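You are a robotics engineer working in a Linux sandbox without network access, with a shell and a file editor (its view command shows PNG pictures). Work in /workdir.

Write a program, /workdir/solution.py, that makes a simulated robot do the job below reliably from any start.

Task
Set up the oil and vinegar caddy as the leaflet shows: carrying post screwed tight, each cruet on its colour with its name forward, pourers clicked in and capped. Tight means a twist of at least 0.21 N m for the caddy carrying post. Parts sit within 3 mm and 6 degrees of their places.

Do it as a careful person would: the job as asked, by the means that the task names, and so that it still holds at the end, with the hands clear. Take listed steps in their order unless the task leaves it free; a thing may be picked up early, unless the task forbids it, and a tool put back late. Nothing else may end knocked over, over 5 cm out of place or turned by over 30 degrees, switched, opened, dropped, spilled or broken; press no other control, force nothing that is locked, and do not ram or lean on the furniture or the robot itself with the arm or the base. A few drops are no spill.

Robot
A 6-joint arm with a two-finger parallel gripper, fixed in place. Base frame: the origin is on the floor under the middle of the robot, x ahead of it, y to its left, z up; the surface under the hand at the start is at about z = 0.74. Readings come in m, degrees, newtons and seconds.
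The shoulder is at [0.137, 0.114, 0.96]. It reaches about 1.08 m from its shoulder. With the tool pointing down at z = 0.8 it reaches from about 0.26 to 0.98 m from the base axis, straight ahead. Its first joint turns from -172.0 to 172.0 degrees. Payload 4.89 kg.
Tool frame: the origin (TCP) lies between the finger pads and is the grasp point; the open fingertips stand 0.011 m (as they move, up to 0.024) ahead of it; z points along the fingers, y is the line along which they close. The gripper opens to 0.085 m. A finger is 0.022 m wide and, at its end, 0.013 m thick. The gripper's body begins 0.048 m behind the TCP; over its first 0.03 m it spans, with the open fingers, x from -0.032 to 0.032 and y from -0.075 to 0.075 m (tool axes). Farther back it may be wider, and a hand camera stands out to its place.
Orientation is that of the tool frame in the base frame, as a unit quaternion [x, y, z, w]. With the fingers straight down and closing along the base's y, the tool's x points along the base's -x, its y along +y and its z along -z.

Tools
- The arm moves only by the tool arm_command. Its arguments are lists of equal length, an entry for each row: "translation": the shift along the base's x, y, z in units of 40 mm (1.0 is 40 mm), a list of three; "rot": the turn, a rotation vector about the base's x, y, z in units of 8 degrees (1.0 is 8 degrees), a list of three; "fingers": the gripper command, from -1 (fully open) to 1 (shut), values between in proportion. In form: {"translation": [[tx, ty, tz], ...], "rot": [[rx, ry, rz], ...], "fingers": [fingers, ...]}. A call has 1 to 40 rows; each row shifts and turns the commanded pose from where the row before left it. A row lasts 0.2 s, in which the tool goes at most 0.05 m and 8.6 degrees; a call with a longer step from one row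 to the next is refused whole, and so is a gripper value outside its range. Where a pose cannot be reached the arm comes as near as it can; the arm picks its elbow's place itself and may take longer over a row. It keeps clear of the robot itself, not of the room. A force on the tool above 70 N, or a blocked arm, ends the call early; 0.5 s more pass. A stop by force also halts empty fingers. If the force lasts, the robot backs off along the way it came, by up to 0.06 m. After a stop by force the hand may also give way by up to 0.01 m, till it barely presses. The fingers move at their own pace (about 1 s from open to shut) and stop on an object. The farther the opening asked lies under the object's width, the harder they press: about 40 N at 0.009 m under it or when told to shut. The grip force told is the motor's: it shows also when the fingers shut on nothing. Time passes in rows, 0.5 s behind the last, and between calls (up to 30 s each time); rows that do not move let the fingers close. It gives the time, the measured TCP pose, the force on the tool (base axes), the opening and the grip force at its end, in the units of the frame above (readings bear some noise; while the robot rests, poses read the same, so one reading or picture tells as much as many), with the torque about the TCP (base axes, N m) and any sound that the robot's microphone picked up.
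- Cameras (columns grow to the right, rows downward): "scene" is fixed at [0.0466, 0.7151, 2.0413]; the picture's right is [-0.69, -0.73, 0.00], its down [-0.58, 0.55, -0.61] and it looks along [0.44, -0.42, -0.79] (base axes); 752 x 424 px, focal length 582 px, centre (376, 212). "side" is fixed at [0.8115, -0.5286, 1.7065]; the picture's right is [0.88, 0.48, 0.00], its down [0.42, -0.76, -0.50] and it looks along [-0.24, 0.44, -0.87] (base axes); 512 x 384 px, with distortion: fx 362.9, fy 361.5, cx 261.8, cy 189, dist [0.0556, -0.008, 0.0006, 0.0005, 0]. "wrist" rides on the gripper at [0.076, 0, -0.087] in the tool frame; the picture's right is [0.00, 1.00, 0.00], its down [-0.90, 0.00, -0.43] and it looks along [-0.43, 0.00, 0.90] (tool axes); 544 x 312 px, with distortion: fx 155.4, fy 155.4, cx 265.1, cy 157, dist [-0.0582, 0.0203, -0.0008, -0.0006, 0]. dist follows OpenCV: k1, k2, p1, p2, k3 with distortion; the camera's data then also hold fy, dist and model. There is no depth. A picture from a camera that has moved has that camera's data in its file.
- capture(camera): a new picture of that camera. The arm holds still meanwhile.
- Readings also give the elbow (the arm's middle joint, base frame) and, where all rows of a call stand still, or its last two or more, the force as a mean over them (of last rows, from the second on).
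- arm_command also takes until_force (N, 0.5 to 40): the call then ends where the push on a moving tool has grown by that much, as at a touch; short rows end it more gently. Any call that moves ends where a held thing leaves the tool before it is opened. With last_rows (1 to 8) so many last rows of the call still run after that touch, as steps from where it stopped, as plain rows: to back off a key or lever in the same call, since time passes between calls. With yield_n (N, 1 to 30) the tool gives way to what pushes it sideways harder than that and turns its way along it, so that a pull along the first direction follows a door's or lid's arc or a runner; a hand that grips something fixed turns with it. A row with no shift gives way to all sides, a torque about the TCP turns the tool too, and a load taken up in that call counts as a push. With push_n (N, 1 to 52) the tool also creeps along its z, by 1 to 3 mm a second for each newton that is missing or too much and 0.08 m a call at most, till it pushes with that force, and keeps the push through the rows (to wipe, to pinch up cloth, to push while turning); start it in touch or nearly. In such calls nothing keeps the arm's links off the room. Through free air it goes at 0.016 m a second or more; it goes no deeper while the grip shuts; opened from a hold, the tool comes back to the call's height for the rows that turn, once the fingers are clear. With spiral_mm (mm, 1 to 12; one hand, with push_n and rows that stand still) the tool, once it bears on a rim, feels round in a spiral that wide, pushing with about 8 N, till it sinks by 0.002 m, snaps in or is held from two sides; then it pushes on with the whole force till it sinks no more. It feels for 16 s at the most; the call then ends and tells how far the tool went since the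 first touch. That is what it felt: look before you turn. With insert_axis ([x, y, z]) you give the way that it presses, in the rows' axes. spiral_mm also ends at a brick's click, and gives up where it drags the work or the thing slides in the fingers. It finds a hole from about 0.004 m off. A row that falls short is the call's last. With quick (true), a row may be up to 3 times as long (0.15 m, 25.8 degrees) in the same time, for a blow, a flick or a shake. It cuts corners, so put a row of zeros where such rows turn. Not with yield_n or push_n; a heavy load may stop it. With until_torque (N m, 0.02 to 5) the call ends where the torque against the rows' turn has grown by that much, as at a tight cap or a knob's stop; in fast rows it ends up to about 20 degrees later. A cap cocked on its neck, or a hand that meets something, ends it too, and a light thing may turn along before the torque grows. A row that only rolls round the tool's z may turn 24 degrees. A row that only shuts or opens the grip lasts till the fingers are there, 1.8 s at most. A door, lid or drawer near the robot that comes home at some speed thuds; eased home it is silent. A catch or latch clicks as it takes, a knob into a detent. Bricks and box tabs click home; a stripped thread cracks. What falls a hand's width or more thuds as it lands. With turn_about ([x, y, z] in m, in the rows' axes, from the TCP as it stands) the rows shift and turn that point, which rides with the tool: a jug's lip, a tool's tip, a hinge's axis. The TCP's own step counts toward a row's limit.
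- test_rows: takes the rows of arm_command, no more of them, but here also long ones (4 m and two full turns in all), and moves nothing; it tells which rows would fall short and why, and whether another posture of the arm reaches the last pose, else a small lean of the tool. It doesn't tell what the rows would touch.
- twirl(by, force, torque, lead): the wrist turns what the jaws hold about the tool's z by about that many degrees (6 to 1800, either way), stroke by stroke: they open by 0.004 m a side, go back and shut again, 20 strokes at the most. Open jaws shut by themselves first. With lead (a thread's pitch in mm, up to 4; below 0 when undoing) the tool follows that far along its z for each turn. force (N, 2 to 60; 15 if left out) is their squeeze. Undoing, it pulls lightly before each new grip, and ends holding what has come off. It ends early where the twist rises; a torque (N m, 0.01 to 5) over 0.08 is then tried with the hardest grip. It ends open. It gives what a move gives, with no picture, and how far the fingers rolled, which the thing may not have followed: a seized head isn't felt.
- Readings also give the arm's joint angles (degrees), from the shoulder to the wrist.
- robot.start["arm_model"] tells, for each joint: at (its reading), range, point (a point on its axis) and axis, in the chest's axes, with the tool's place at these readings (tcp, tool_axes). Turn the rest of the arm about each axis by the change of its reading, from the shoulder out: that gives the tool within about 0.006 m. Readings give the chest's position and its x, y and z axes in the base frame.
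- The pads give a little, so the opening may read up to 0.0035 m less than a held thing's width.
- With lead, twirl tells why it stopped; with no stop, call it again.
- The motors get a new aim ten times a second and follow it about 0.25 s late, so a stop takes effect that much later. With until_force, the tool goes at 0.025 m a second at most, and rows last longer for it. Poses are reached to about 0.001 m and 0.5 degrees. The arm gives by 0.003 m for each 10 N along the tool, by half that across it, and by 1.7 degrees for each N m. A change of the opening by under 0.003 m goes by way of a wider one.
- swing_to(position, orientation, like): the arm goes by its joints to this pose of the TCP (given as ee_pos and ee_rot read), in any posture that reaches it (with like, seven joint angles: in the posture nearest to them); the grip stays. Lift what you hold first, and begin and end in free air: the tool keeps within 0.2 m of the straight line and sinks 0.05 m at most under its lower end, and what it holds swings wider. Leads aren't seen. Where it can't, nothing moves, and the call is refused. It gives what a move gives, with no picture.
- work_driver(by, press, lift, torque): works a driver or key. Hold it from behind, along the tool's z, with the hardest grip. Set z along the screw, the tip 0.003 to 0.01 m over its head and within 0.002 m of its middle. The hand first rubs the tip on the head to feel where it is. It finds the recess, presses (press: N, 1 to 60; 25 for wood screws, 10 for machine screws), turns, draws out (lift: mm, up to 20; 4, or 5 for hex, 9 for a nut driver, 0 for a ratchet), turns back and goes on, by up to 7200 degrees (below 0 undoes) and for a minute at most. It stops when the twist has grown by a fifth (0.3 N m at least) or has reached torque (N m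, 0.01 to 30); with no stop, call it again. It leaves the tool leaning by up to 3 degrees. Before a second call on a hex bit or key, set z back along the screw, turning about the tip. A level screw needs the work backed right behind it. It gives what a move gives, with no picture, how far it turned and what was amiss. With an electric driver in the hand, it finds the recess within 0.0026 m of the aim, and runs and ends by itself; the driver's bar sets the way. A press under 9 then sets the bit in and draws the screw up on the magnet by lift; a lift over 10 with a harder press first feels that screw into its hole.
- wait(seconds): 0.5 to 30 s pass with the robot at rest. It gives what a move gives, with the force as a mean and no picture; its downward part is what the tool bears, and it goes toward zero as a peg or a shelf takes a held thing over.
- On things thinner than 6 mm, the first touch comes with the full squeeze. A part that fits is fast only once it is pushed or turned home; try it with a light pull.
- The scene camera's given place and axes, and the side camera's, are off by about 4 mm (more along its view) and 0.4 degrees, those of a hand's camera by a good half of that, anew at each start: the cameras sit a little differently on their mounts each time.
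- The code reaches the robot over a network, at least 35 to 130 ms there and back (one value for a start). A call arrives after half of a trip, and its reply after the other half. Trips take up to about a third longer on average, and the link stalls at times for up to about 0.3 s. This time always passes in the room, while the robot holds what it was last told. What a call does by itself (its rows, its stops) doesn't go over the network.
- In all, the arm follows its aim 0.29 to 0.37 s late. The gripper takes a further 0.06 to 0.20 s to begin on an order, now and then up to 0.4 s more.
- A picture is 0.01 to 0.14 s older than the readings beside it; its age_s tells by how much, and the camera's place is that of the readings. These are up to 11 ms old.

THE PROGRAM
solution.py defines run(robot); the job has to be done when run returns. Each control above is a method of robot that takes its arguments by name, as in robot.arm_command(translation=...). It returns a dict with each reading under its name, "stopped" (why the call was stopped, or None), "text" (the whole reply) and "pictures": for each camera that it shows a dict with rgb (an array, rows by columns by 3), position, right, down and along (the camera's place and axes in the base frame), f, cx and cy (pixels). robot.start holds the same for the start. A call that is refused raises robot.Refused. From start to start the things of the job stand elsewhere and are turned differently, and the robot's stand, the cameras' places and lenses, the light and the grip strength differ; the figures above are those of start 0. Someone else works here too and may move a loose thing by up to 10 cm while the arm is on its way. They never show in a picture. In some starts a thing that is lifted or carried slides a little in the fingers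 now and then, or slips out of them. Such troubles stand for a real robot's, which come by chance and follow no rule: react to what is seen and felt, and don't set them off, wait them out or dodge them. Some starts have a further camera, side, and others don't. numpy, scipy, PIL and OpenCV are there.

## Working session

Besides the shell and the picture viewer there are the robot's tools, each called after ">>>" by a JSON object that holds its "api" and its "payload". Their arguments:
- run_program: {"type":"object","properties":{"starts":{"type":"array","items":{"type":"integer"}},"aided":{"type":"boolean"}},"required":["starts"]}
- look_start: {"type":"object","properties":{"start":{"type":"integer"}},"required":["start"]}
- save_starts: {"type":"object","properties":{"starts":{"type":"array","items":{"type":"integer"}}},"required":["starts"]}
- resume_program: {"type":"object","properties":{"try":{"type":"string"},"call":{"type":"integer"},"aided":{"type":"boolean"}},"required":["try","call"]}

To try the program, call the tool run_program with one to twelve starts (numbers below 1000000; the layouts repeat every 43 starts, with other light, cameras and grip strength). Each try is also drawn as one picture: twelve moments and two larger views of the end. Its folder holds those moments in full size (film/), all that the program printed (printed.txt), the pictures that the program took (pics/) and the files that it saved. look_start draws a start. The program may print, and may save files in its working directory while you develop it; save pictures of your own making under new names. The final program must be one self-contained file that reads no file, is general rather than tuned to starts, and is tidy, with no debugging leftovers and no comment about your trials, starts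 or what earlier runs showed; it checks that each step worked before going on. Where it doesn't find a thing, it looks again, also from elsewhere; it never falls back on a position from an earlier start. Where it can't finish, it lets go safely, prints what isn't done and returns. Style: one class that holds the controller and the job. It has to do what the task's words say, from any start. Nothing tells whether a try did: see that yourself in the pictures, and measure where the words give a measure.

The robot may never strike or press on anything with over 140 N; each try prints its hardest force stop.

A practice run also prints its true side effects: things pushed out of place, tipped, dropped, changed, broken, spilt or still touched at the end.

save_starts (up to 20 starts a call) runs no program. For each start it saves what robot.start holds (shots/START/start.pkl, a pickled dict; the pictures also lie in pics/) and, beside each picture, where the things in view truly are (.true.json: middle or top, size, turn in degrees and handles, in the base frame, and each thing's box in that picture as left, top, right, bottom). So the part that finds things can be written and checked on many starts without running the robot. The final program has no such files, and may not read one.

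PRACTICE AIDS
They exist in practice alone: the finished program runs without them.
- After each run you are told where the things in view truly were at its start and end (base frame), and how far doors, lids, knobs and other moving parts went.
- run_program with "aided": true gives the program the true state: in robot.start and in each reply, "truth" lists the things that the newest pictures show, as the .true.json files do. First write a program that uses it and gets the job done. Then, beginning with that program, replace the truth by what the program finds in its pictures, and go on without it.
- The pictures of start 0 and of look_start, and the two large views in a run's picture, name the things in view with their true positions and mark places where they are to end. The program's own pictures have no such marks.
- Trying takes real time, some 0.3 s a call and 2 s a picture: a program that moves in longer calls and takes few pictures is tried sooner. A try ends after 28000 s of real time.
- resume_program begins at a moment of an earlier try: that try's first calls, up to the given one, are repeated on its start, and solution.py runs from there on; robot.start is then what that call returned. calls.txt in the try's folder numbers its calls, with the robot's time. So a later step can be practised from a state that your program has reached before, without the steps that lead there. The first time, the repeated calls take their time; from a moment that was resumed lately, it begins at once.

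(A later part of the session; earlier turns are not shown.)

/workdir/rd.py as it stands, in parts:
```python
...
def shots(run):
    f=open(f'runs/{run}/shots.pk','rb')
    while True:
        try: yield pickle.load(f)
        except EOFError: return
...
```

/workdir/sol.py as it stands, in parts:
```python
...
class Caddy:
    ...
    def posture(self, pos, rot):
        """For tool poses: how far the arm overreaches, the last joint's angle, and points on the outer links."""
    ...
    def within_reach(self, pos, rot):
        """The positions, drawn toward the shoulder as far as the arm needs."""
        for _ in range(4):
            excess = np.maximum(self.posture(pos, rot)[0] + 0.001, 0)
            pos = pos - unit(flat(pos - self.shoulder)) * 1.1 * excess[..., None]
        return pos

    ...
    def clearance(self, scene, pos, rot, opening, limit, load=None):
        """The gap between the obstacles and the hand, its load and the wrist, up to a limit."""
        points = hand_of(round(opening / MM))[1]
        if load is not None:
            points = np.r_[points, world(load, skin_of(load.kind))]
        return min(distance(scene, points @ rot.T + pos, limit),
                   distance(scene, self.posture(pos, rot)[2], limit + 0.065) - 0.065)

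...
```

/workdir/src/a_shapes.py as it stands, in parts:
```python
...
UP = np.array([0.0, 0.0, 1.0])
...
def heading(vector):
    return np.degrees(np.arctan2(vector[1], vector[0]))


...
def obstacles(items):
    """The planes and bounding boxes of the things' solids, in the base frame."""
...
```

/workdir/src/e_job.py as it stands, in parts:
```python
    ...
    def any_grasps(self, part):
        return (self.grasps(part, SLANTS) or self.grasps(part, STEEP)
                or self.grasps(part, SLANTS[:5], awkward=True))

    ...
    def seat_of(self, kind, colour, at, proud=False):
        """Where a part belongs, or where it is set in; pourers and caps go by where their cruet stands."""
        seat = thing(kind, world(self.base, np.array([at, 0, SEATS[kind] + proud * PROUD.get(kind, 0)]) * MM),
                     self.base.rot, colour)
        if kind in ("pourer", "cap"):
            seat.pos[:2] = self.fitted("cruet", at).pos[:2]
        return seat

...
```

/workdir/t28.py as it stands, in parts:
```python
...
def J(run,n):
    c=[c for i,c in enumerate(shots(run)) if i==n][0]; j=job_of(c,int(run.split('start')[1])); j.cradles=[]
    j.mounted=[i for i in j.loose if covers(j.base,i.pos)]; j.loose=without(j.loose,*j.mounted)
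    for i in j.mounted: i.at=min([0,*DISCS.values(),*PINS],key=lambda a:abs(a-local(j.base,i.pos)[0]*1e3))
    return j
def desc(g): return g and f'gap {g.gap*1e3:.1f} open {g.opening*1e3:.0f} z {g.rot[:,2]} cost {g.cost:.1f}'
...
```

```bash
cd /workdir && sed -n 301,600p src/e_job.py
```

```text
            if grasp:
                self.pick(part, grasp, views)
                return self.lift(0.035)
            if self.plumb_grasps(part):
                self.make_room(part, lambda: self.grasp_for(part, goal))
            elif not self.stand_aside(part, views):
                self.make_room(part, lambda: self.grasp_for(part, goal) or self.way_aside(part))
        raise RuntimeError(f"the {kind} can't be gripped")

    def find_name(self, cruet, views, others):
        """Looks at a cruet from the sides till it has seen which way the name faces. Returns whether it has."""
        for angles in ((-25, 0, 25), (35, 60), (-35, -60)):
            if read_name(cruet, views, others):
                return True
            views = views + [self.look_at_name(cruet, angles)]
        return read_name(cruet, views, others)

    def look_at_name(self, cruet, angles):
        front = world(cruet, np.array([[0, -24, 40], [0, -24, 80]]) * MM)
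        return self.look(front, [world(cruet, turn(UP, angle) @ [0, -0.16, 0.19]) for angle in angles])

    def set_in(self, kind, colour, at):
        """Brings the held part to its seat, after a look at the caddy, and presses it home."""
        part, ahead = self.held, self.table.rot[:, 1]
        middle = world(self.base, np.array([[0.6 * at - 70, 0, 22], [0.6 * at + 70, 0, 22]]) * MM)
        eye = middle.mean(0) + max(170 + SEATS[kind], 250) * MM * UP - (0.11 if kind == "rail" else 0.02) * ahead
        if not self.fit_caddy([self.look(middle, eye, heading(ahead) + 90 * (kind == "rail"))], True):
            raise RuntimeError("the caddy isn't where it was")
        goal = self.seat_of(kind, colour, at, True)
        placings = self.placings(part, self.in_hand, goal, [0, 180] if kind == "rail" else YAWS)
        if kind in ("cruet", "rail"):
            placings.sort(key=lambda placing: abs(wrap(placing.angle)))
        if not placings:
            raise RuntimeError(f"there is no room to set the {kind} in")
        pos, rot = placings[0].pos, placings[0].rot
        depth, push = FITS[kind]
        self.begun.add((kind, at))
        self.travel(pos + (depth + 27) * MM * UP, rot)
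        self.glide(pos + (depth + 15) * MM * UP, rot, 0.002)
        touched = self.glide(pos + (depth + 6) * MM * UP, rot, 0.001, until_force=4)
        if not (touched or self.glide(pos - 0.009 * UP, rot, 0.001, until_force=4)):
            raise RuntimeError(f"the {kind} met nothing at its seat")
        for rows, search in ((3 + depth // 3, {}), (3, {"spiral_mm": 4}), (3, {"spiral_mm": 4})):
            if self.seen_pos[2] > pos[2] + 0.0035 and not self.clicked:
                self.stay(rows, push_n=push, insert_axis=[0, 0, -1], **search)
        if kind in ("pillar", "rail", "pourer") and not self.clicked:
            self.stay(4, push_n=push, insert_axis=[0, 0, -1])
        if self.seen_pos[2] > pos[2] + 0.004 and not self.clicked:
            raise RuntimeError(f"the {kind} doesn't go in")
        if kind == "cruet":
            self.reseat(goal.pos, 0)
        part.at, part.colour, part.fast = at, colour, kind not in PROUD
        self.loose, self.mounted = without(self.loose, part), self.mounted + [part]
        try:
            if kind == "post":
                self.screw_tight(part)
            else:
                self.let_go()
        finally:
            part.pos, part.rot = self.seat_of(kind, colour, at).pos, turn(UP, heading(part.rot[:, 0]))

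    def reseat(self, seat, angle):
        """Lifts the held cruet a little in its hole, turns it, and lowers it onto the very middle of its disc."""
        self.glide(self.pos + 0.003 * UP, step=0.001)
        if angle:
            self.glide(self.pos, turn(UP, angle) @ self.rot)
        for _ in range(3):
            error = flat(seat - self.carried().pos)
            if np.linalg.norm(error) > 0.0004:
                self.glide(self.pos + error, step=0.001)
        self.glide(self.pos - 0.008 * UP, step=0.001, until_force=3)

    def check_seat(self, part):
        """Looks whether a part of the caddy sits at its seat; if not, it no longer counts to the caddy."""
        views = self.look_at_rail(part) if part.kind == "rail" else self.look_round(part, 2)
        if not self.fit_caddy(views, False):
            raise RuntimeError("the caddy isn't where it was")
        seen = copy_of(part)
        turns = [0, 0.01, 0.01] if part.kind == "rail" else [0, 0, 0]
        seen.support, _ = align([seen], views, self.room(part), [0.002, 0.002, 0.002] + turns)
        seen.likeness = 0.45 if part.kind == "rail" else likeness(views, [view.free for view in views], part.kind,
                                                                  part.colour, seen.pos[None], seen.rot[None])[0]
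        self.seen = seen
        if seen.support + seen.likeness < 0.85 or np.linalg.norm(seen.pos - part.pos) > 0.0055:
            self.mounted = without(self.mounted, part)
            raise RuntimeError(f"the {part.kind} doesn't sit in its place")
        if part.kind == "rail":
            part.pos[:2] = seen.pos[:2]
        elif part.colour:
            self.locate(self.fitted("cruet", part.at), views)
        return views

    def locate(self, cruet, views):
        """Notes where in its hole a cruet stands, with what is on it."""
        self.refine(cruet, views, self.room(cruet))
        for item in self.on_top(cruet):
            item.pos[:2] = cruet.pos[:2]

    def screw_tight(self, post):
        """Runs the post in the fingers down its thread, till it takes the twist without turning on."""
        self.held = self.in_hand = None
        for _ in range(4):
            self.note(self.robot.twirl(by=1800, force=15, torque=TWIST, lead=1.0))
            self.pos, self.rot, opening = self.seen_pos, self.seen_rot, self.reply["gripper_width"]
            if "twist" in (self.reply["stopped"] or ""):
                self.set_fingers(0.0)
                self.stay(2)
                post.fast = self.send([self.pos] * 30, turn(np.outer(np.arange(1, 31), UP), -0.7) @ self.rot,
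                                      until_torque=TWIST)
            self.set_fingers(opening)
            if post.fast:
                break
        self.lift(0.045)
        self.opening = OPEN

    def press_home(self, pourer):
        """Presses on a pourer's collar with the fingertips, one to each side of the spout."""
        self.opening = 0.014
        pos = world(pourer, UP * (ROUND["pourer"][2][1] * MM + fingertip_reach(self.opening)))
        scene, rots = obstacles(self.room(pourer)), pointing(YAWS, 0)
        rot = min(rots[self.can_reach(pos, rots)], default=pointing(0, 0),
                  key=lambda rot: self.effort(pos, rot) - self.clearance(scene, pos, rot, self.opening, 0.012) / 0.004)
        self.travel(pos + 0.045 * UP, rot)
        self.glide(pos + 0.033 * UP, rot, 0.002)
        if self.glide(pos - 0.005 * UP, rot, 0.001, until_force=4):
            self.stay(4, push_n=20)
        self.lift(0.045)
        self.opening = OPEN

    def holds_on(self):
        """Whether a light pull at the held pourer takes up the weight of its cruet."""
        start = self.pos
        self.glide(start + 0.007 * UP, step=0.001)
        self.note(self.robot.wait(seconds=4))
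        pull = -self.reply["force"][2]
        self.glide(start - 0.004 * UP, step=0.001, until_force=6)
        return pull > 0.7

    def make_fast(self, part, views):
        """Screws or presses home a post or pourer that sits loose at its seat."""
        if part.kind == "pourer":
            if not self.clicked:
                self.press_home(part)
            part.fast = self.clicked
        grasps = [] if part.fast else self.plumb_grasps(part)
        if grasps:
            seat = part.pos.copy()
            self.pick(part, grasps[0], views)
            if part.kind == "post":
                self.screw_tight(part)
            else:
                part.fast = self.holds_on() or self.clicked
                self.let_go()
            part.pos, part.rot = seat, np.eye(3)
        if not part.fast:
            raise RuntimeError(f"the {part.kind} doesn't get fast")

    def turn_in_place(self, cruet, angle, views):
        """Centres a cruet on its disc and turns it by an angle, or by as much of it as there is room for."""
        on_top, seat = self.on_top(cruet), self.seat_of("cruet", cruet.colour, cruet.at).pos
        grasps = self.plumb_grasps(cruet, *on_top)[:20]
        for share in (1, 0.7, 0.45, 0.25):
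            goal = thing("cruet", seat, turn(UP, share * angle) @ cruet.rot)
            moves = [(grasp, placing) for grasp in grasps
                     for placing in self.placings(cruet, seen_from(cruet, grasp.pos, grasp.rot), goal, [0], *on_top)
                     if abs(self.posture(placing.pos, placing.rot)[1] - self.posture(grasp.pos, grasp.rot)[1]) < 181]
            if moves:
                self.pick(cruet, min(moves, key=lambda move: move[0].cost + move[1].cost)[0], views)
                self.reseat(seat, share * angle)
                self.let_go()
                cruet.pos, cruet.rot = seat, turn(UP, heading(cruet.rot[:, 0]))
                return
        raise RuntimeError("there is no room to turn the cruet")

    def true_up(self, cruet, views, degrees, millimetres):
        """Reads the name of a cruet in the caddy, and sets it right till it is centred and faces the front."""
        for leniency in (1, 1.1, 1.2, 1.3, 1.4):
            fronts = [self.look_at_name(cruet, [angle]) for angle in (-25, 25)]
            found = self.fit_caddy(views + fronts, False)
            self.locate(cruet, views + fronts)
            if not found or cruet.support < 0.3:
                raise RuntimeError("the cruet isn't where it was")
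            seen, others = copy_of(cruet), self.room(cruet)
            self.refine(seen, fronts, others)
            sure = self.find_name(seen, fronts, others)
            cruet.rot, error = seen.rot, wrap(heading(self.base.rot[:, 0]) - heading(seen.rot[:, 0]))
            offset = np.linalg.norm(flat(cruet.pos - self.seat_of("cruet", cruet.colour, cruet.at).pos))
            self.name_error = round(error, 1), bool(sure), round(offset / MM, 1)
            if abs(error) > leniency * degrees or offset > leniency * millimetres * MM:
                self.turn_in_place(cruet, error, views + fronts)
                views = self.look_round(cruet, 1)
            elif sure:
                return
        raise RuntimeError("the cruet doesn't come to stand right")

    def mount(self, kind, colour, at):
        """Does one step of the leaflet, or what is left of it. Returns pictures of the part in its seat."""
        if not self.fitted(kind, at):
            self.clear_caddy()
            self.fetch(kind, colour, at)
            self.clicked = False
            self.set_in(kind, colour, at)
        part = self.fitted(kind, at)
        views = self.check_seat(part)
        if not part.fast:
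            self.make_fast(part, views)
        if kind == "cruet":
            self.true_up(part, views, 2.5, 1.7)
        return views

    def free_hand(self):
        """Puts back what the hand still holds and draws it up."""
        part = self.held
        if not part or self.reply["gripper_width"] < self.held_width - 0.005:
            self.held = self.in_hand = None
            self.set_fingers(min(self.reply["gripper_width"] + RELEASE, OPEN))
            self.lift(0.05)
            self.opening = OPEN
        elif any(part is item for item in self.mounted):
            self.glide(self.pos - 0.012 * UP, step=0.001, until_force=3)
            self.let_go()
        else:
            self.lift(0.06)
            self.put_down(copy_of(part), YAWS if part.kind in ROUND and is_standing(part) else [0])

    def recover(self, attempt, kind, colour, at):
        """Frees the hand and looks over the table again; a part that was on its way may be in its seat after all."""
        self.free_hand()
        if (kind, at) in self.begun and not self.fitted(kind, at):
            part = self.seat_of(kind, colour, at)
            part.at, part.fast = at, kind not in PROUD
            self.mounted.append(part)
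            with suppress(RuntimeError):
                self.check_seat(part)
        self.survey(0.05 * (attempt % 3 - 1))

    def persist(self, action, step):
        """Tries an action for a step of the leaflet till it works, with a fresh look round after each trouble."""
        for attempt in range(TRIES):
            try:
                if not self.eye_error.any():
                    self.get_bearings()
                if attempt or not self.survey_views:
                    self.recover(attempt + 1, *step)
                return action(*step)
            except (RuntimeError, self.robot.Refused) as trouble:
                print(f"{describe(step)}: {trouble}.")
        raise RuntimeError(f"{describe(step)} didn't work in {TRIES} tries")

    def last_look(self, kind, colour, at):
        """Makes sure that a cruet is still capped and still shows its name."""
        views = self.mount(kind, colour, at)
        self.true_up(self.fitted("cruet", at), views, 3.3, 1.8)

    def work(self):
        tasks = [(self.mount, step) for step in STEPS] + [(self.last_look, step) for step in STEPS[-4:]]
        try:
            while tasks:
                self.persist(*tasks[0])
                tasks.pop(0)
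            print("The caddy is set up.")
        except RuntimeError as trouble:
            print(f"Stopped, as {trouble}. Not done or not checked: "
                  + ", ".join(dict.fromkeys(describe(step) for _, step in tasks)) + ".")
            with suppress(RuntimeError, self.robot.Refused):
                self.free_hand()
        with suppress(RuntimeError, self.robot.Refused):
            self.glide(np.r_[self.pos[:2], max(self.pos[2], self.floor + 0.36)])


def run(robot):
    Caddy(robot).work()
```

```bash
cd /workdir && cat src/d_see.py
```

```text
    # ---- Finding things ----

    def caddy(self):
        return [self.base] + self.mounted if self.base else []

    def room(self, *left_out):
        """Everything known to stand about, but for the things named and the one in the hand."""
        return without(self.caddy() + self.loose + self.fixtures + self.cradles, self.held, *left_out)

    def ground_under(self, point, kind):
        """The height at which a part stands at a point: on the table, the base or the holder, or in its holes."""
        for item in self.room():
            if item.kind in ("base", "holder") and covers(item, point, 0.002):
                hole = np.linalg.norm(local(item, point)[:2] / MM - HOLDER_HOLES, axis=1).min()
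                sunk = (item.kind, kind) == ("holder", "pourer") and hole < 14
                return self.floor + (FLAT[item.kind][2] - sunk * FITS["pourer"][0]) * MM
        return self.floor

    def find_base(self, views, centre, radius, step):
        """The base where the four coloured discs show, or None."""
        grid = plan_grid(np.r_[centre[:2], self.floor + FLAT["base"][2] * MM], radius, step)
        tones = [paint_tones(red - 0.05, yellow - 0.03) for red, yellow, _ in (log_colour(v.rgb) for v in views)]
        layers = [(np.max([mosaic([view], grid, [np.uint8(tone[colour] * 255)])[0]
                           for view, tone in zip(views, tones)], axis=0),
                   lambda x, y, at=at: contrast(np.hypot(x - at, y) < 24, np.hypot(x - at, y) < 32))
                  for colour, at in DISCS.items()]
        score, place, yaw = best_match(grid, layers, range(0, 360, 5))
        return thing("base", [*place[:2], self.floor], turn(UP, yaw)) if score > 1.7 else None

    def learn_wood(self, views):
        """The table top's colour, from a strip round the base."""
        strip = np.concatenate([between(ring, *subdivide(ring, 5 * MM))
                                for ring in (rectangle(-200, 200, -60, 60, 0), rectangle(-230, 230, -75, 75, 0))])
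        pixels = [(view, project(view, world(self.base, strip))) for view in views]
        red, yellow, light = log_colour(np.concatenate([sample(view.rgb, at)[sample(view.free, at) > 0.5]
                                                        for view, at in pixels]))
        hue = red - 0.42 * yellow
        wood = (light > np.percentile(light, 35)) & (yellow > 0.1)
        wood &= abs(hue - np.median(hue[wood])) < 0.03
        wood &= yellow >= np.percentile(yellow[wood], 65)
        self.wood = np.array([np.median(channel[wood]) for channel in (red, yellow, light)])

    def find_table(self, views):
        """The table top round the base, with its y axis pointing away from the robot, and the wall behind it."""
        grid = plan_grid(self.base.pos, 0.85, 0.01)
        wood, _ = mosaic(views, grid, [view.tones["table"] for view in views])
        length, depth = TABLE
        ahead = heading(self.base.rot[:, 1] * np.sign(self.base.rot[:, 1] @ self.base.pos))

        def weights(x, y):
            return contrast((abs(x) < length / 2) & (abs(y) < depth / 2), (abs(x) < length / 2 + 40) & (abs(y) < depth / 2 + 40))

        _, place, yaw = best_match(grid, [(wood, weights)], ahead - 90 + np.arange(-40, 41, 2), 0.72)
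        self.table = thing("table", place, turn(UP, yaw))
        align([self.table], views, [], [0.01, 0.01, 0, 0, 0, 0.03])
        return thing("wall", world(self.table, [0, depth / 2 * MM, 0]), self.table.rot)

    def find_flat(self, kind, views, others):
        """The leaflet, the holder or the loose rail, or None."""
        if kind == "leaflet":
            height, tone, yaws = 0, "table", heading(self.table.rot[:, 0]) + np.arange(-24, 25, 3)
        else:
            height, tone = (CRADLE_HEIGHT * MM, "brown") if kind == "rail" else (0, "white")
            yaws = heading(self.table.rot[:, 0]) + np.arange(-90, 90, 4)

        def weights(x, y):
            if kind == "leaflet":
                return -contrast((abs(x) < LEAFLET[0]) & (y > 0) & (y < 60), (abs(x) < LEAFLET[0] + 20) & (abs(y - 15) < 45))
            length, width, _ = FLAT[kind]
            inside = (abs(x) < length / 2) & (abs(y) < width / 2)
            for at in DISCS.values() if kind == "rail" else ():
                inside &= np.hypot(x - at, y) > HOLE_RADIUS
            return contrast(inside, (abs(x) < length / 2 + 15) & (abs(y) < width / 2 + 15))

        top = self.floor + height + (FLAT[kind][2] * MM if kind in FLAT else 0)
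        grid = plan_grid(np.r_[self.table.pos[:2], top], TABLE[0] * MM / 2 + 0.03, 5 * MM)
        masks = [view.free & ~cover(view, others, 1) for view in views]
        image, seen = mosaic(views, grid, [view.tones[tone] for view in views], masks)
        inside = covers(self.table, grid, 0.005)
        image = (image - 0.5) * np.minimum(seen, 1) * inside if kind == "leaflet" else image * inside
        score, place, yaw = best_match(grid, [(image, weights)], yaws)
        poses = {"leaflet": [(0, 0)], "holder": [(0, 0), (0, 180)], "rail": [(CRADLE_HEIGHT, 0), (0, 0)]}[kind]
        items = [thing(kind, [*place[:2], self.floor + lift * MM], turn(UP, yaw + half)) for lift, half in poses]
        for item in items:
            item.support, _ = align([item], views, others, [0.01, 0.01, 0, 0, 0, 0.05])
            item.likeness = score
        return max(items, key=lambda item: item.support) if score > 0.3 else None

    def find_flats(self, views):
        """Notes afresh where the table, the wall, the loose rail, the leaflet and the holder are."""
        self.fixtures, self.loose = [self.find_table(views)], []
        for kind in ("leaflet", "holder") if self.fitted("rail", 0) else ("rail", "leaflet", "holder"):
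            item = self.find_flat(kind, views, self.room(self.fixtures[0], *self.cradles))
            (self.loose if kind == "rail" else self.fixtures).extend(filter(None, [item]))

    def ground_mask(self, view, others):
        """The pixels that show the table top or what lies on it, less the other things there."""
        rows, columns = view.free.shape
        across, down = np.meshgrid(np.arange(0.5, columns, 2), np.arange(0.5, rows, 2))
        rays = np.dstack([across, down, np.ones_like(down)]) @ np.linalg.inv(view.lens).T @ view.axes
        ground = view.eye + rays * ((self.floor - view.eye[2]) / np.minimum(rays[..., 2:], -1e-6))
        mask = cv2.resize(np.uint8(covers(self.table, ground, 0.004)), (columns, rows), interpolation=cv2.INTER_NEAREST)
        return mask & view.free & ~cover(view, others, 1)

    def masks_for(self, kind, views, others):
        """For each view, the pixels that may show a loose part of this kind among these other things."""
        for view, item in product(views, [item for item in others if item.kind in FLAT]):
            discount(view, item)
        screens = [item for item in others if item.kind in ROUND or item.kind == "leaflet"]
        if kind == "cruet":
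            return [view.free & ~cover(view, screens + [self.base]) for view in views]
        screens.append(thing("studs", self.base.pos, self.base.rot))
        if kind == "post":
            return [view.free & ~cover(view, screens, 1) for view in views]
        return [self.ground_mask(view, screens) for view in views]

    def seeds(self, views, masks, grid, tones, heights, blur):
        """Places where the views agree that something of these tones is there, the surest first."""
        images = [np.max([view.tones[tone] for tone in tones], axis=0) for view in views]
        layers = []
        for height in heights:
            share, seen = mosaic(views, grid + height * MM * UP, images, masks)
            layers.append(cv2.GaussianBlur(np.float32(share * seen / (seen + 0.3)), (0, 0), blur))
        best = np.max(layers, axis=0) * covers(self.table, grid)
        peaks = (best > 0.3) & (best == cv2.dilate(best, np.ones((2 * round(1.5 * blur) + 3,) * 2)))
        points = (grid + np.take(heights, np.argmax(layers, axis=0))[..., None] * MM * UP)[peaks]
        return points[np.argsort(-best[peaks])]

    def refine(self, part, views, others):
        """Fits a round part's outline to the views; a standing part keeps its height."""
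        slack = [0.004, 0.004, 0, 0, 0, 0] if is_standing(part) else [0.004, 0.004, 0.002, 0.08, 0.08, 0.15]
        part.support, _ = align([part], views, others, slack, 5)

    def explain(self, views, masks, others, seed, kinds, colour=None):
        """The part that best explains what the nearest views show at a seed point, or None."""
        showing = [(view, mask) for view, mask in zip(views, masks)
                   if sample(view.free, project(view, seed[None]))[0] > 0.5]
        showing.sort(key=lambda pair: np.linalg.norm(pair[0].eye - seed))
        if not showing:
            return None
        views, masks = zip(*showing[:6])
        parts = [part for kind in kinds
                 for ground, lying in {(self.floor, True), (self.floor, False), (self.ground_under(seed, kind), False)}
                 for part in likely_poses(views, masks, kind, colour, seed, ground, lying)]
        bar = max([0.15] + [part.likeness - 0.35 for part in parts])
        parts = [part for part in parts if part.likeness > bar]
        for part in parts:
            ground = self.ground_under(part.pos, part.kind)
            if is_standing(part) and part.pos[2] < ground + 0.008:
                part.pos[2] = ground
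            self.refine(part, views, others)
            part.likeness = likeness(views, masks, part.kind, colour, part.pos[None], part.rot[None])[0]
            part.merit = part.likeness + part.support + 0.1 * is_standing(part)
        return max((part for part in parts if part.likeness > 0.15 and part.merit > 0.75),
                   key=lambda part: part.merit, default=None)

    def find_parts(self, views, centre, radius, known, wanted):
        """Looks for the wanted round parts, a list of (kind, colour), round a place; the large ones first."""
        grid = plan_grid(np.r_[centre[:2], self.floor], radius, 3 * MM)
        found = []
        for kind, colour in sorted(item for item in wanted if item[0] in ("cruet", "post")):
            masks = self.masks_for(kind, views, known + found)
            if kind == "cruet":
                seeds = self.seeds(views, masks, grid, [colour], [22, 50], 3)[:2]
            else:
                ground = self.masks_for("pillar", views, known + found)
                seeds = self.seeds(views, ground, grid, ["dark"], [8, 16, 24, 32, 44], 1)[:10]
            parts = [self.explain(views, masks, known + found, seed, [kind], colour) for seed in seeds]
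            found += sorted(filter(None, parts), key=lambda part: -part.merit)[:1]
        masks = self.masks_for("pillar", views, known + found)
        left = [kind for kind, _ in wanted if kind in SMALL]
        seeds = self.seeds(views, masks, grid, ["grey"], [10, 20, 30], 1)[:3 * len(left) + 6] if left else []
        offers = [(seed, self.explain(views, masks, known + found, seed, sorted(set(left)))) for seed in seeds]
        while left and (offers := [offer for offer in offers if offer[1]]):
            offers.sort(key=lambda offer: -offer[1].merit)
            part = offers[0][1]
            if part.kind in left:
                left.remove(part.kind)
                found.append(part)
                masks = [mask & ~cover(view, [part]) for view, mask in zip(views, masks)]
            for index, (seed, other) in enumerate(offers):
                if left and (other.kind not in left or np.linalg.norm(middle_of(other) - middle_of(part)) < 0.035):
                    offers[index] = seed, self.explain(views, masks, known + found, seed, sorted(set(left)))
        return found

    def get_bearings(self):
        """Finds the base and the table, and measures how the hand's camera sits on its mount."""
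        views = [make_view(picture) for name, picture in self.robot.start["pictures"].items() if name != "wrist"]
        self.glide(np.r_[self.pos[:2], max(self.pos[2], self.floor + 0.33)])
        for bearing in (0, -35, 35, -70, 70, None):
            self.base = self.find_base(views, [0.45, 0], 0.66, 0.006) if views else None
            if self.base:
                break
            if bearing is None:
                raise RuntimeError("the base is nowhere to be seen")
            self.travel(turn(UP, bearing) @ [0.48, 0, self.floor + 0.36], pointing(bearing, 15))
            views = [self.snap(), make_view(self.robot.capture(camera="scene")["pictures"]["scene"])]
        ahead = self.base.rot[:, 1] * np.sign(self.base.rot[:, 1] @ self.base.pos)
        yaw, views = heading(ahead), []
        for aside, tilt in ((-0.28, 20), (0, 20), (0, 0), (0.28, 20)):
            rot = pointing(yaw, tilt)
            self.travel(self.base.pos + aside * np.cross(UP, ahead) - 0.02 * ahead + 0.32 * UP, rot)
            views.append(self.snap())
        self.base = self.find_base(views, self.base.pos, 0.3, 0.004) or self.base
        self.learn_wood(views)
        for view in views:
            add_tones(view, self.wood)
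        self.find_flats(views)
        ends = world(self.base, np.array([[DISCS["green"], 0, 22], [DISCS["red"], 0, 22]]) * MM)
        for aside, back, height, turned in ((-0.03, 0.03, 0.25, 0), (0, 0.16, 0.21, 0), (0.1, 0, 0.25, 75),
                                            (0, -0.06, 0.25, 150), (-0.1, 0, 0.25, -75)):
            eye = self.base.pos - aside * np.cross(UP, ahead) - back * ahead + height * UP
            views.append(self.look(ends, eye, yaw + turned, 20))
        align([self.base], views, [], [0.01, 0.01, 0, 0, 0, 0.05], 10)
        slack = [0.005, 0.005, 0.003, 0, 0, 0.02] + [0.003] * 3 + [0.005] * 3
        (_, coarse), (support, fine) = [align([self.base], views, [], slack, reach) for reach in (7, 4)]
        if support < 0.4:
            raise RuntimeError("the base doesn't fit its pictures")
        self.eye_error, self.floor = coarse + fine, self.base.pos[2]

    def survey(self, shift=0.0):
        """Looks over the whole table and notes afresh where everything stands."""
        self.opening, self.survey_views = OPEN, []
        views, yaw = self.survey_views, heading(self.table.rot[:, 1])
        for row, (middle, back, height) in enumerate(((-0.21, 0.02, 0.27), (-0.02, 0.07, 0.27), (0.17, 0.14, 0.26))):
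            for along in (np.linspace(-0.5, 0.5, 7) + shift)[::1 if row % 2 else -1]:
                strip = world(self.table, [[along, middle - 0.09, 0], [along, middle + 0.09, 0]])
                views.append(self.look(strip, world(self.table, [along, middle - back, height]), yaw, 20))
        self.fit_caddy(views, True)
        self.find_flats(views)
        self.cradles = self.cradles or [thing("cradle", rail.pos - CRADLE_HEIGHT * MM * UP, rail.rot)
                                        for rail in self.loose if rail.pos[2] > self.floor + 0.007]
        wanted = [(kind, colour if kind == "cruet" else None) for kind, colour, _ in STEPS if kind != "rail"]
        for item in self.mounted:
            if item.kind != "rail":
                wanted.remove((item.kind, item.colour if item.kind == "cruet" else None))
        self.loose += self.find_parts(views, self.table.pos, TABLE[0] * MM / 2 + 0.02, self.room(), wanted)

    def move_caddy(self, base):
        """Notes that the base, with all that is on it, stands at another pose."""
        rot = turn(UP, heading(base.rot[:, 0]) - heading(self.base.rot[:, 0]))
        for item in self.caddy()[::-1]:
            item.pos, item.rot = base.pos + rot @ (item.pos - self.base.pos), rot @ item.rot

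    def fit_caddy(self, views, search):
        """Fits the base and all that is on it to the views. Returns whether it was found."""
        others = without(self.loose, self.held) + ([self.carried()] if self.held else [])
        caddy = [copy_of(item) for item in self.caddy()]
        if align(caddy, views, others, [0.002, 0.002, 0, 0, 0, 0.01])[0] > 0.45:
            frame = [item for item in caddy if item.kind in ("base", "pillar", "post")]
            align(frame, views, without(caddy, *frame) + others, [0.001, 0.001, 0, 0, 0, 0.005], 3)
            self.move_caddy(caddy[0])
            return True
        found = search and self.find_base(views, self.base.pos, 0.3, 0.004)
        if not found:
            return False
        self.move_caddy(found)
        align(self.caddy(), views, others, [0.006, 0.006, 0, 0, 0, 0.05], 10)
        return self.fit_caddy(views, False)
```

```bash
cd /workdir && cat t41.py t28.py; cat dev.py; cat lg.sh
```

```text
from t28 import *
S=list(shots('021_start5')); n=len(S)-1
j=J('021_start5',n); p=[i for i in j.loose if i.kind=='cap'][0]
j.pos=np.array([.8,0,1.1]); j.reply=dict(gripper_width=.085)
goal=j.seat_of('cap','red',127,True)
t0=time.time(); G=j.any_grasps(p); print([desc(g) for g in G],time.time()-t0)
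g=j.grasp_for(p,goal); print(desc(g),time.time()-t0)
j.opening=g.opening; r=j.route(g.pos+.06*UP,g.rot); print(r and r[0][-4:], g.pos)
# grasp planning for logged lying cases and random lying poses
from rd import *
import time,sys
def J(run,n):
    c=[c for i,c in enumerate(shots(run)) if i==n][0]; j=job_of(c,int(run.split('start')[1])); j.cradles=[]
    j.mounted=[i for i in j.loose if covers(j.base,i.pos)]; j.loose=without(j.loose,*j.mounted)
    for i in j.mounted: i.at=min([0,*DISCS.values(),*PINS],key=lambda a:abs(a-local(j.base,i.pos)[0]*1e3))
    return j
def desc(g): return g and f'gap {g.gap*1e3:.1f} open {g.opening*1e3:.0f} z {g.rot[:,2]} cost {g.cost:.1f}'
if __name__=='__main__':
  for run,n,c,h in (('019_start2',240,[.496,-.788],117),('019_start16',262,[.725,-.166],179)):
    j=J(run,n); p=[i for i in j.loose if i.kind=='pourer'][0]
    f,r=resting_poses('pourer',np.array([[*c,0,h,90]]),j.floor); p.pos,p.rot=f[0],r[0]
    goal=j.seat_of('pourer','red',127,True)
    t0=time.time(); print(run,desc(j.grasp_for(p,goal)),time.time()-t0)
    w=j.way_aside(p); print(' aside',w and (desc(w[0]),w[1].pos,w[1].rot[:,2]),time.time()-t0)
    for q in j.loose:
        if q.kind=='cap' and np.linalg.norm(q.pos-p.pos)<.06: w=j.way_aside(q); print(' cap aside',w and (desc(w[0]),(w[0].pos-q.pos)*1e3),time.time()-t0)
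    if w and w[1].kind=='pourer': p.pos,p.rot=w[1].pos,w[1].rot; print(' then',desc(j.grasp_for(p,goal)))


# ======== development hooks (not part of the final program) ========
import pickle as _pk, time as _tm, traceback as _tb
_log=open('log.txt','w'); _shots=open('shots.pk','wb'); _n=[0,0]; _truth={}
np.set_printoptions(precision=1,suppress=True,linewidth=250)
def _P(*a): print(f'[{_n[0]}|{_n[1]}]',*a,file=_log,flush=True)
class _Rb:
    def __init__(s,r): s.r=r; s.start=r.start; s.Refused=r.Refused
    def __getattr__(s,k):
        def f(**kw):
            rep=getattr(s.r,k)(**kw); _n[0]+=1
            if k=='capture':
                c=dict(rep['pictures'][kw['camera']]); j=s.job
                c.update(truth=rep.get('truth'),ee_pos=j.seen_pos,ee_rot=j.seen_rot,w=j.reply['gripper_width'],eye_error=j.eye_error,wood=j.wood,floor=j.floor,call=_n[0],subject=_truth.get('subject'),
                         items=[(i.kind,i.colour,i.pos.copy(),i.rot.copy()) for i in j.room()],held=j.held and (j.held.kind,j.held.colour,j.in_hand.pos,j.in_hand.rot),who=[x.name for x in _tb.extract_stack() if x.name in vars(Caddy)])
                _pk.dump(c,_shots); _shots.flush(); _n[1]+=1
                if rep.get('truth') is not None:
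                    _truth['now']=rep['truth']
                    if j.held: _P('   held',_err(j.carried()))
            else:
                ex=[l for l in rep['text'].split('\n') if l.split(':')[0] not in('time','ee_pos','ee_rot','force','wrist_torque','gripper_width','finger_force','joint angles','elbow','chest position','chest axes',"joints allow a turn about the tool's z of",'truth','mean force','stops so far')]
                opt={a:b for a,b in kw.items() if a not in('translation','rot','fingers')}
                if ex or (opt and k!='wait' and opt!={'until_force':6}): _P('     .',k if k!='arm_command' else '',opt,np.array(rep['ee_pos'])*1e3,'F',rep['force'],'w',rep['gripper_width'],' | '.join(l.split('; the commanded')[0] for l in ex).replace('the force on the tool changed by as much as was asked','touch').replace('the tool went since the first touch','went').replace('stopped in row 3: it sank and bears again, or is held from two sides','sank')[:300])
            return rep
        return f
def _err(p):
    T=[t for t in _truth.get('now',[]) if t['name'].split()[-1]==p.kind and (p.kind!='cruet' or p.colour in t['name'])]
    m=middle_of(p)+(p.kind=='rail')*.0035*UP+(p.kind=='base')*.036*UP; s=f"{p.kind}{'-'+p.colour if p.colour else ''}@{m*1e3} t{np.degrees(np.arccos(min(p.rot[2,2],1))):.0f} L{getattr(p,'likeness',0):.2f} S{getattr(p,'support',0):.2f}"
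    if T:
        t=min(T,key=lambda t:np.linalg.norm(t['centre']-m)); s+=f" err{(m-t['centre'])*1e3} t{t['tilt']}"
        if p.kind in('cruet','rail','base'): s+=f" dyaw {wrap(heading(p.rot[:,0])-t['yaw']):.1f}"
    return s
def _odd(p):
    T=[t for t in _truth.get('now',[]) if t['name'].split()[-1]==p.kind]
    m=middle_of(p)+(p.kind=='base')*.036*UP+(p.kind=='rail')*.0035*UP
    return not T or not is_standing(p) or min(np.linalg.norm(t['centre']-m) for t in T)>.0025
def _wrap(name,after):
    f=getattr(Caddy,name)
    def g(s,*a,**k):
        if name in('inspect','check_seat','true_up','pick'): _truth['subject']=(a[0].kind,a[0].colour,a[0].pos.copy(),a[0].rot.copy(),_n[1])
        try: r=f(s,*a,**k)
        except Exception as e:
            if name=='check_seat' and hasattr(s,'seen'): _P('   seen',_err(s.seen))
            if not getattr(e,'_s',0): _P('!!',name,repr(e),'' if type(e) is RuntimeError else _tb.format_exc(),_tb.extract_tb(e.__traceback__)[-1].name); e._s=1
            raise
        m=after(s,a,r)
        if m is not None: _P(name,m)
        return r
    setattr(Caddy,name,g)
def _sv(s,a,r):
    _truth['now']=s.robot.r.capture(camera='scene').get('truth') or []; _n[0]+=1
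    return f'{len(s.loose)} loose, fixtures {[i.kind for i in s.fixtures]} cpu {_tm.process_time():.0f}\n    '+'\n    '.join(e for p in [s.base]+s.loose for e in [_err(p)] if _odd(p))
_wrap('get_bearings',lambda s,a,r:f'eye {s.eye_error[:3]*1e3} {np.degrees(s.eye_error[3:])*10} floor {s.floor:.4f} wood {s.wood*100} {[i.kind for i in s.fixtures]}')
_wrap('survey',_sv)
_wrap('inspect',lambda s,a,r:_err(a[0]))
_wrap('pick',lambda s,a,r:f"{a[0].kind} gap {a[1].gap*1e3:.0f} tilt {np.degrees(np.arccos(min(1,-a[1].rot[2,2]))):.0f} w {s.held_width*1e3:.1f} F {s.reply['finger_force']} inhand {s.in_hand.pos*1e3}")
_wrap('put_down',lambda s,a,r:f'{a[0].kind} {a[0].pos*1e3}')
_wrap('find_name',lambda s,a,r:None if r and any(a[0].colour==i.colour for i in s.mounted) else f'{r} '+_err(a[0]))
_wrap('set_in',lambda s,a,r:f'{a} click {s.clicked} fast {s.mounted[-1].fast} '+_err(s.base))
_wrap('check_seat',lambda s,a,r:f'off {(s.seen.pos-s.seat_of(a[0].kind,a[0].colour,a[0].at).pos)*1e3} '+_err(s.seen))
_wrap('make_fast',lambda s,a,r:f'{a[0].kind} click {s.clicked}')
_wrap('holds_on',lambda s,a,r:f'{r}')
_wrap('last_look',lambda s,a,r:f"{a} t {s.reply['time']}")
_wrap('true_up',lambda s,a,r:f'{s.name_error} '+_err(a[0]))
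_wrap('mount',lambda s,a,r:f"{a} t {s.reply['time']} cpu {_tm.process_time():.0f}")
_wrap('turn_in_place',lambda s,a,r:f'{s.name_error}')
_wrap('reseat',lambda s,a,r:f'{(s.carried().pos-a[0])*1e3}')
_wrap('recover',lambda s,a,r:None)
_wrap('make_room',lambda s,a,r:'')
_wrap('roll_clear',lambda s,a,r:_err(a[0]))
_wrap('stand_aside',lambda s,a,r:f'{a[0].kind} {r}')
def run(robot):
    rb=_Rb(robot); job=Caddy(rb); rb.job=job
    try: job.work()
    except Exception as e: _P('FATAL',_tb.format_exc()); print('FATAL',repr(e))
    T=robot.capture(camera='scene').get('truth')
    if T:
        b=[t for t in T if 'base' in t['name']][0]; c=np.array(b['centre'][:2]); rot=turn(UP,b['yaw'])
        on=[np.array(t['centre'][:2]) for t in T if t['name'].split()[-1] in('pillar','post') and t['centre'][2]>.78]
        pil=sorted([p for p in on if np.linalg.norm(p-c)>.1],key=lambda p:(p-c)@rot[:2,0])
        if len(pil)==2:
            c=np.mean([c]+on,0); y=heading(pil[1]-pil[0]); rot=turn(UP,y)
            _P('END',*[f"{col} {(np.r_[t['centre'][:2]-c,0]@rot)[:2]*1e3-[DISCS[col],0]} {wrap(t['yaw']-y):.1f}" for col in DISCS for t in T if col in t['name']])
    _P('end cpu',_tm.process_time())
#!/bin/bash
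# lg.sh run [regex] [max]
grep -E "${2:-!!|FATAL}" /workdir/runs/$1/log.txt | cut -c1-${W:-210} | head -${3:-60}
```

```bash
cd /workdir && cat > t47.py <<'EOF'
from t28 import *
S=list(shots('021_start5')); n=len(S)-1
j=J('021_start5',n); p=[i for i in j.loose if i.kind=='cap'][0]
j.pos=np.array([.8,0,1.1]); j.reply=dict(gripper_width=.085)
goal=j.seat_of('cap','red',127,True)
G=j.any_grasps(p); print([desc(g) for g in G])
print(p.pos, [(i.kind,i.pos,heading(i.rot[:,0])) for i in j.fixtures])
for g in G[:3]:
    print(g.pos, 'yaw',heading(g.rot[:,1])-90)
    for h in np.arange(0,0.4,0.03):
        pos=j.within_reach(g.pos+h*UP,g.rot)
        print(f'{h:.2f}',(pos-g.pos)*1e3,[(i.kind,round(1e3*j.clearance(obstacles([i]),pos,g.rot,g.opening,0.05),1)) for i in j.fixtures], j.posture(pos,g.rot)[0])
EOF
python3 t47.py; cat rd.py
```

```text
['gap 3.6 open 32 z [ 0.49  0.54 -0.68] cost 0.6', 'gap 3.6 open 32 z [ 0.49  0.54 -0.68] cost 1.0', 'gap 3.3 open 32 z [ 0.53  0.59 -0.62] cost 1.3', 'gap 3.6 open 26 z [ 0.49  0.54 -0.68] cost 1.5', 'gap 5.1 open 26 z [ 0.53  0.59 -0.62] cost 1.5', 'gap 3.1 open 32 z [ 0.52  0.67 -0.53] cost 1.5', 'gap 2.4 open 32 z [ 0.57  0.63 -0.53] cost 1.8', 'gap 3.6 open 26 z [ 0.49  0.54 -0.68] cost 1.9', 'gap 1.9 open 32 z [ 0.61  0.59 -0.53] cost 2.0', 'gap 1.2 open 32 z [ 0.57  0.55 -0.62] cost 2.0', 'gap 4.2 open 26 z [ 0.57  0.63 -0.53] cost 2.1', 'gap 3.6 open 26 z [ 0.61  0.59 -0.53] cost 2.3', 'gap 3.1 open 26 z [ 0.52  0.67 -0.53] cost 2.4', 'gap 1.2 open 26 z [ 0.57  0.55 -0.62] cost 2.9']
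[ 1.05 -0.04  0.74] [('wall', array([1.09, 0.19, 0.74]), np.float64(-90.01923826595322)), ('leaflet', array([0.9 , 0.2 , 0.74]), np.float64(-87.71231320610539)), ('holder', array([ 0.73, -0.15,  0.74]), np.float64(-91.13323211765541)), ('cradle', array([0.8 , 0.18, 0.74]), np.float64(-95.39421096303457))]
[ 1.05 -0.05  0.77] yaw 48.00000000000003
0.00 [0. 0. 0.] [('wall', np.float64(3.6)), ('leaflet', np.float64(3.9)), ('holder', 50.0), ('cradle', 50.0)] -0.01829124492629164
0.03 [ 0.  0. 30.] [('wall', np.float64(3.6)), ('leaflet', np.float64(3.9)), ('holder', 50.0), ('cradle', 50.0)] -0.02014353248863532
0.06 [ 0.  0. 60.] [('wall', np.float64(3.6)), ('leaflet', np.float64(3.9)), ('holder', 50.0), ('cradle', 50.0)] -0.020851525082838274
0.09 [ 0.  0. 90.] [('wall', np.float64(3.6)), ('leaflet', np.float64(3.9)), ('holder', 50.0), ('cradle', 50.0)] -0.020412124699445866
0.12 [  0.   0. 120.] [('wall', np.float64(3.6)), ('leaflet', np.float64(3.9)), ('holder', 50.0), ('cradle', 50.0)] -0.018827255363867645
0.15 [  0.   0. 150.] [('wall', np.float64(3.6)), ('leaflet', np.float64(3.9)), ('holder', 50.0), ('cradle', 50.0)] -0.016103821248205752
0.18 [  0.   0. 180.] [('wall', np.float64(3.6)), ('leaflet', np.float64(3.9)), ('holder', 50.0), ('cradle', 50.0)] -0.01225355763384861
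0.21 [  0.   0. 210.] [('wall', np.float64(3.6)), ('leaflet', np.float64(3.9)), ('holder', 50.0), ('cradle', 50.0)] -0.007292782143814569
0.24 [  0.   0. 240.] [('wall', np.float64(3.6)), ('leaflet', np.float64(11.3)), ('holder', 50.0), ('cradle', 50.0)] -0.0012420583176352418
0.27 [ -7.55   0.37 270.  ] [('wall', np.float64(11.1)), ('leaflet', np.float64(31.2)), ('holder', 50.0), ('cradle', 50.0)] -0.0014577371765333025
0.30 [-16.51   0.8  300.  ] [('wall', np.float64(20.1)), ('leaflet', np.float64(44.6)), ('holder', 50.0), ('cradle', 50.0)] -0.0018128546903259934
0.33 [-26.58   1.29 330.  ] [('wall', np.float64(30.2)), ('leaflet', 50.0), ('holder', 50.0), ('cradle', 50.0)] -0.0019709349805829834
0.36 [-37.71   1.83 360.  ] [('wall', np.float64(41.3)), ('leaflet', 50.0), ('holder', 50.0), ('cradle', 50.0)] -0.0018505550764245093
0.39 [-49.88   2.42 390.  ] [('wall', 50.0), ('leaflet', 50.0), ('holder', 50.0), ('cradle', 50.0)] -0.001365834426067969
[ 1.05 -0.05  0.77] yaw -132.0
0.00 [0. 0. 0.] [('wall', np.float64(3.6)), ('leaflet', np.float64(3.9)), ('holder', 50.0), ('cradle', 50.0)] -0.01829124492629175
0.03 [ 0.  0. 30.] [('wall', np.float64(3.6)), ('leaflet', np.float64(3.9)), ('holder', 50.0), ('cradle', 50.0)] -0.02014353248863532
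0.06 [ 0.  0. 60.] [('wall', np.float64(3.6)), ('leaflet', np.float64(3.9)), ('holder', 50.0), ('cradle', 50.0)] -0.020851525082838385
0.09 [ 0.  0. 90.] [('wall', np.float64(3.6)), ('leaflet', np.float64(3.9)), ('holder', 50.0), ('cradle', 50.0)] -0.020412124699445977
0.12 [  0.   0. 120.] [('wall', np.float64(3.6)), ('leaflet', np.float64(3.9)), ('holder', 50.0), ('cradle', 50.0)] -0.018827255363867756
0.15 [  0.   0. 150.] [('wall', np.float64(3.6)), ('leaflet', np.float64(3.9)), ('holder', 50.0), ('cradle', 50.0)] -0.016103821248205863
0.18 [  0.   0. 180.] [('wall', np.float64(3.6)), ('leaflet', np.float64(3.9)), ('holder', 50.0), ('cradle', 50.0)] -0.012253557633848722
0.21 [  0.   0. 210.] [('wall', np.float64(3.6)), ('leaflet', np.float64(3.9)), ('holder', 50.0), ('cradle', 50.0)] -0.007292782143814569
0.24 [  0.   0. 240.] [('wall', np.float64(3.6)), ('leaflet', np.float64(11.6)), ('holder', 50.0), ('cradle', 50.0)] -0.0012420583176353528
0.27 [ -7.55   0.37 270.  ] [('wall', np.float64(11.1)), ('leaflet', np.float64(31.2)), ('holder', 50.0), ('cradle', 50.0)] -0.0014577371765333025
0.30 [-16.51   0.8  300.  ] [('wall', np.float64(20.1)), ('leaflet', np.float64(44.6)), ('holder', 50.0), ('cradle', 50.0)] -0.0018128546903259934
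0.33 [-26.58   1.29 330.  ] [('wall', np.float64(30.2)), ('leaflet', 50.0), ('holder', 50.0), ('cradle', 50.0)] -0.0019709349805826504
0.36 [-37.71   1.83 360.  ] [('wall', np.float64(41.3)), ('leaflet', 50.0), ('holder', 50.0), ('cradle', 50.0)] -0.0018505550764243983
0.39 [-49.88   2.42 390.  ] [('wall', 50.0), ('leaflet', 50.0), ('holder', 50.0), ('cradle', 50.0)] -0.0013658344260676358
[ 1.05 -0.05  0.77] yaw -132.0
0.00 [0. 0. 0.] [('wall', np.float64(6.1)), ('leaflet', np.float64(3.3)), ('holder', np.float64(39.5)), ('cradle', 50.0)] -0.02103760264384935
0.03 [ 0.  0. 30.] [('wall', np.float64(6.1)), ('leaflet', np.float64(3.3)), ('holder', 50.0), ('cradle', 50.0)] -0.023740860327331692
0.06 [ 0.  0. 60.] [('wall', np.float64(6.1)), ('leaflet', np.float64(3.3)), ('holder', 50.0), ('cradle', 50.0)] -0.025298266507515543
0.09 [ 0.  0. 90.] [('wall', np.float64(6.1)), ('leaflet', np.float64(3.3)), ('holder', 50.0), ('cradle', 50.0)] -0.02570295071946882
0.12 [  0.   0. 120.] [('wall', np.float64(6.1)), ('leaflet', np.float64(3.3)), ('holder', 50.0), ('cradle', 50.0)] -0.02495311873530026
0.15 [  0.   0. 150.] [('wall', np.float64(6.1)), ('leaflet', np.float64(3.3)), ('holder', 50.0), ('cradle', 50.0)] -0.02305209211528092
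0.18 [  0.   0. 180.] [('wall', np.float64(6.1)), ('leaflet', np.float64(3.3)), ('holder', 50.0), ('cradle', 50.0)] -0.020008235095705262
0.21 [  0.   0. 210.] [('wall', np.float64(6.1)), ('leaflet', np.float64(3.3)), ('holder', 50.0), ('cradle', 50.0)] -0.015834772534557118
0.24 [  0.   0. 240.] [('wall', np.float64(6.1)), ('leaflet', np.float64(11.6)), ('holder', 50.0), ('cradle', 50.0)] -0.01054950803727972
0.27 [  0.   0. 270.] [('wall', np.float64(6.1)), ('leaflet', np.float64(23.9)), ('holder', 50.0), ('cradle', 50.0)] -0.004174455976614033
0.30 [ -4.69   0.23 300.  ] [('wall', np.float64(10.8)), ('leaflet', np.float64(43.8)), ('holder', 50.0), ('cradle', 50.0)] -0.0012719409611933186
0.33 [-14.     0.68 330.  ] [('wall', np.float64(20.1)), ('leaflet', 50.0), ('holder', 50.0), ('cradle', 50.0)] -0.0016442033611713258
0.36 [-24.41   1.18 360.  ] [('wall', np.float64(30.5)), ('leaflet', 50.0), ('holder', 50.0), ('cradle', 50.0)] -0.0017978413916558411
0.39 [-35.89   1.74 390.  ] [('wall', np.float64(42.0)), ('leaflet', 50.0), ('holder', 50.0), ('cradle', 50.0)] -0.001647858150893411
import pickle,numpy as np,sol
from sol import *
np.set_printoptions(precision=2,suppress=True,linewidth=220)
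def shots(run):
    f=open(f'runs/{run}/shots.pk','rb')
    while True:
        try: yield pickle.load(f)
        except EOFError: return
def view_of(c,eye=None,wood=None):
    v=make_view(c,c['eye_error'] if eye is None else eye)
    hand=SimpleNamespace(solids=hand_of(round(c['w']/MM))[0],pos=c['ee_pos'],rot=c['ee_rot'])
    v.free&=~cover(v,[hand],3)
    w=c['wood'] if wood is None else wood
    if w is not None: add_tones(v,w)
    return v
def items_of(c): return [thing(k,p,r,col) for k,col,p,r in c['items']]
def truth_of(c,name): return [t for t in c['truth'] or [] if name in t['name']]
def draw(v,items,scale=2):
    im=cv2.resize(v.rgb,None,fx=scale,fy=scale,interpolation=cv2.INTER_CUBIC)
    for it in items:
        if it.kind in('wall','cradle'): continue
        p,_=outline(v,it)
        if len(p):
            for u in project(v,p):
                if abs(u).max()<2000: cv2.circle(im,tuple(np.int32((u+.5)*scale-.5)),0,(0,255,0) if it.kind in ROUND else (255,0,255),-1)
    return im
def unwrap(v,cr):
    a=np.radians(np.arange(180,360,1)+.5); h=np.arange(90,30,-.5)
    P=np.dstack(np.broadcast_arrays(21.7*np.cos(a)[None],21.7*np.sin(a)[None],h[:,None]))*MM
    return np.uint8(sample(v.rgb,project(v,world(cr,P))))
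def job_of(c,start=0):
    st=pickle.load(open(f'shots/{start}/start.pkl','rb')); j=Caddy(SimpleNamespace(start=st))
    its=items_of(c); j.base=its[0]; j.floor=c['floor']; j.wood=c['wood']; j.eye_error=c['eye_error']
    j.fixtures=[i for i in its if i.kind in('wall','leaflet','holder','cradle')]
    j.loose=[i for i in its[1:] if i.kind not in('wall','leaflet','holder','cradle')]
    w=j.fixtures[0]; j.table=thing('table',world(w,[0,-TABLE[1]/2*MM,0]),w.rot)
    return j
```

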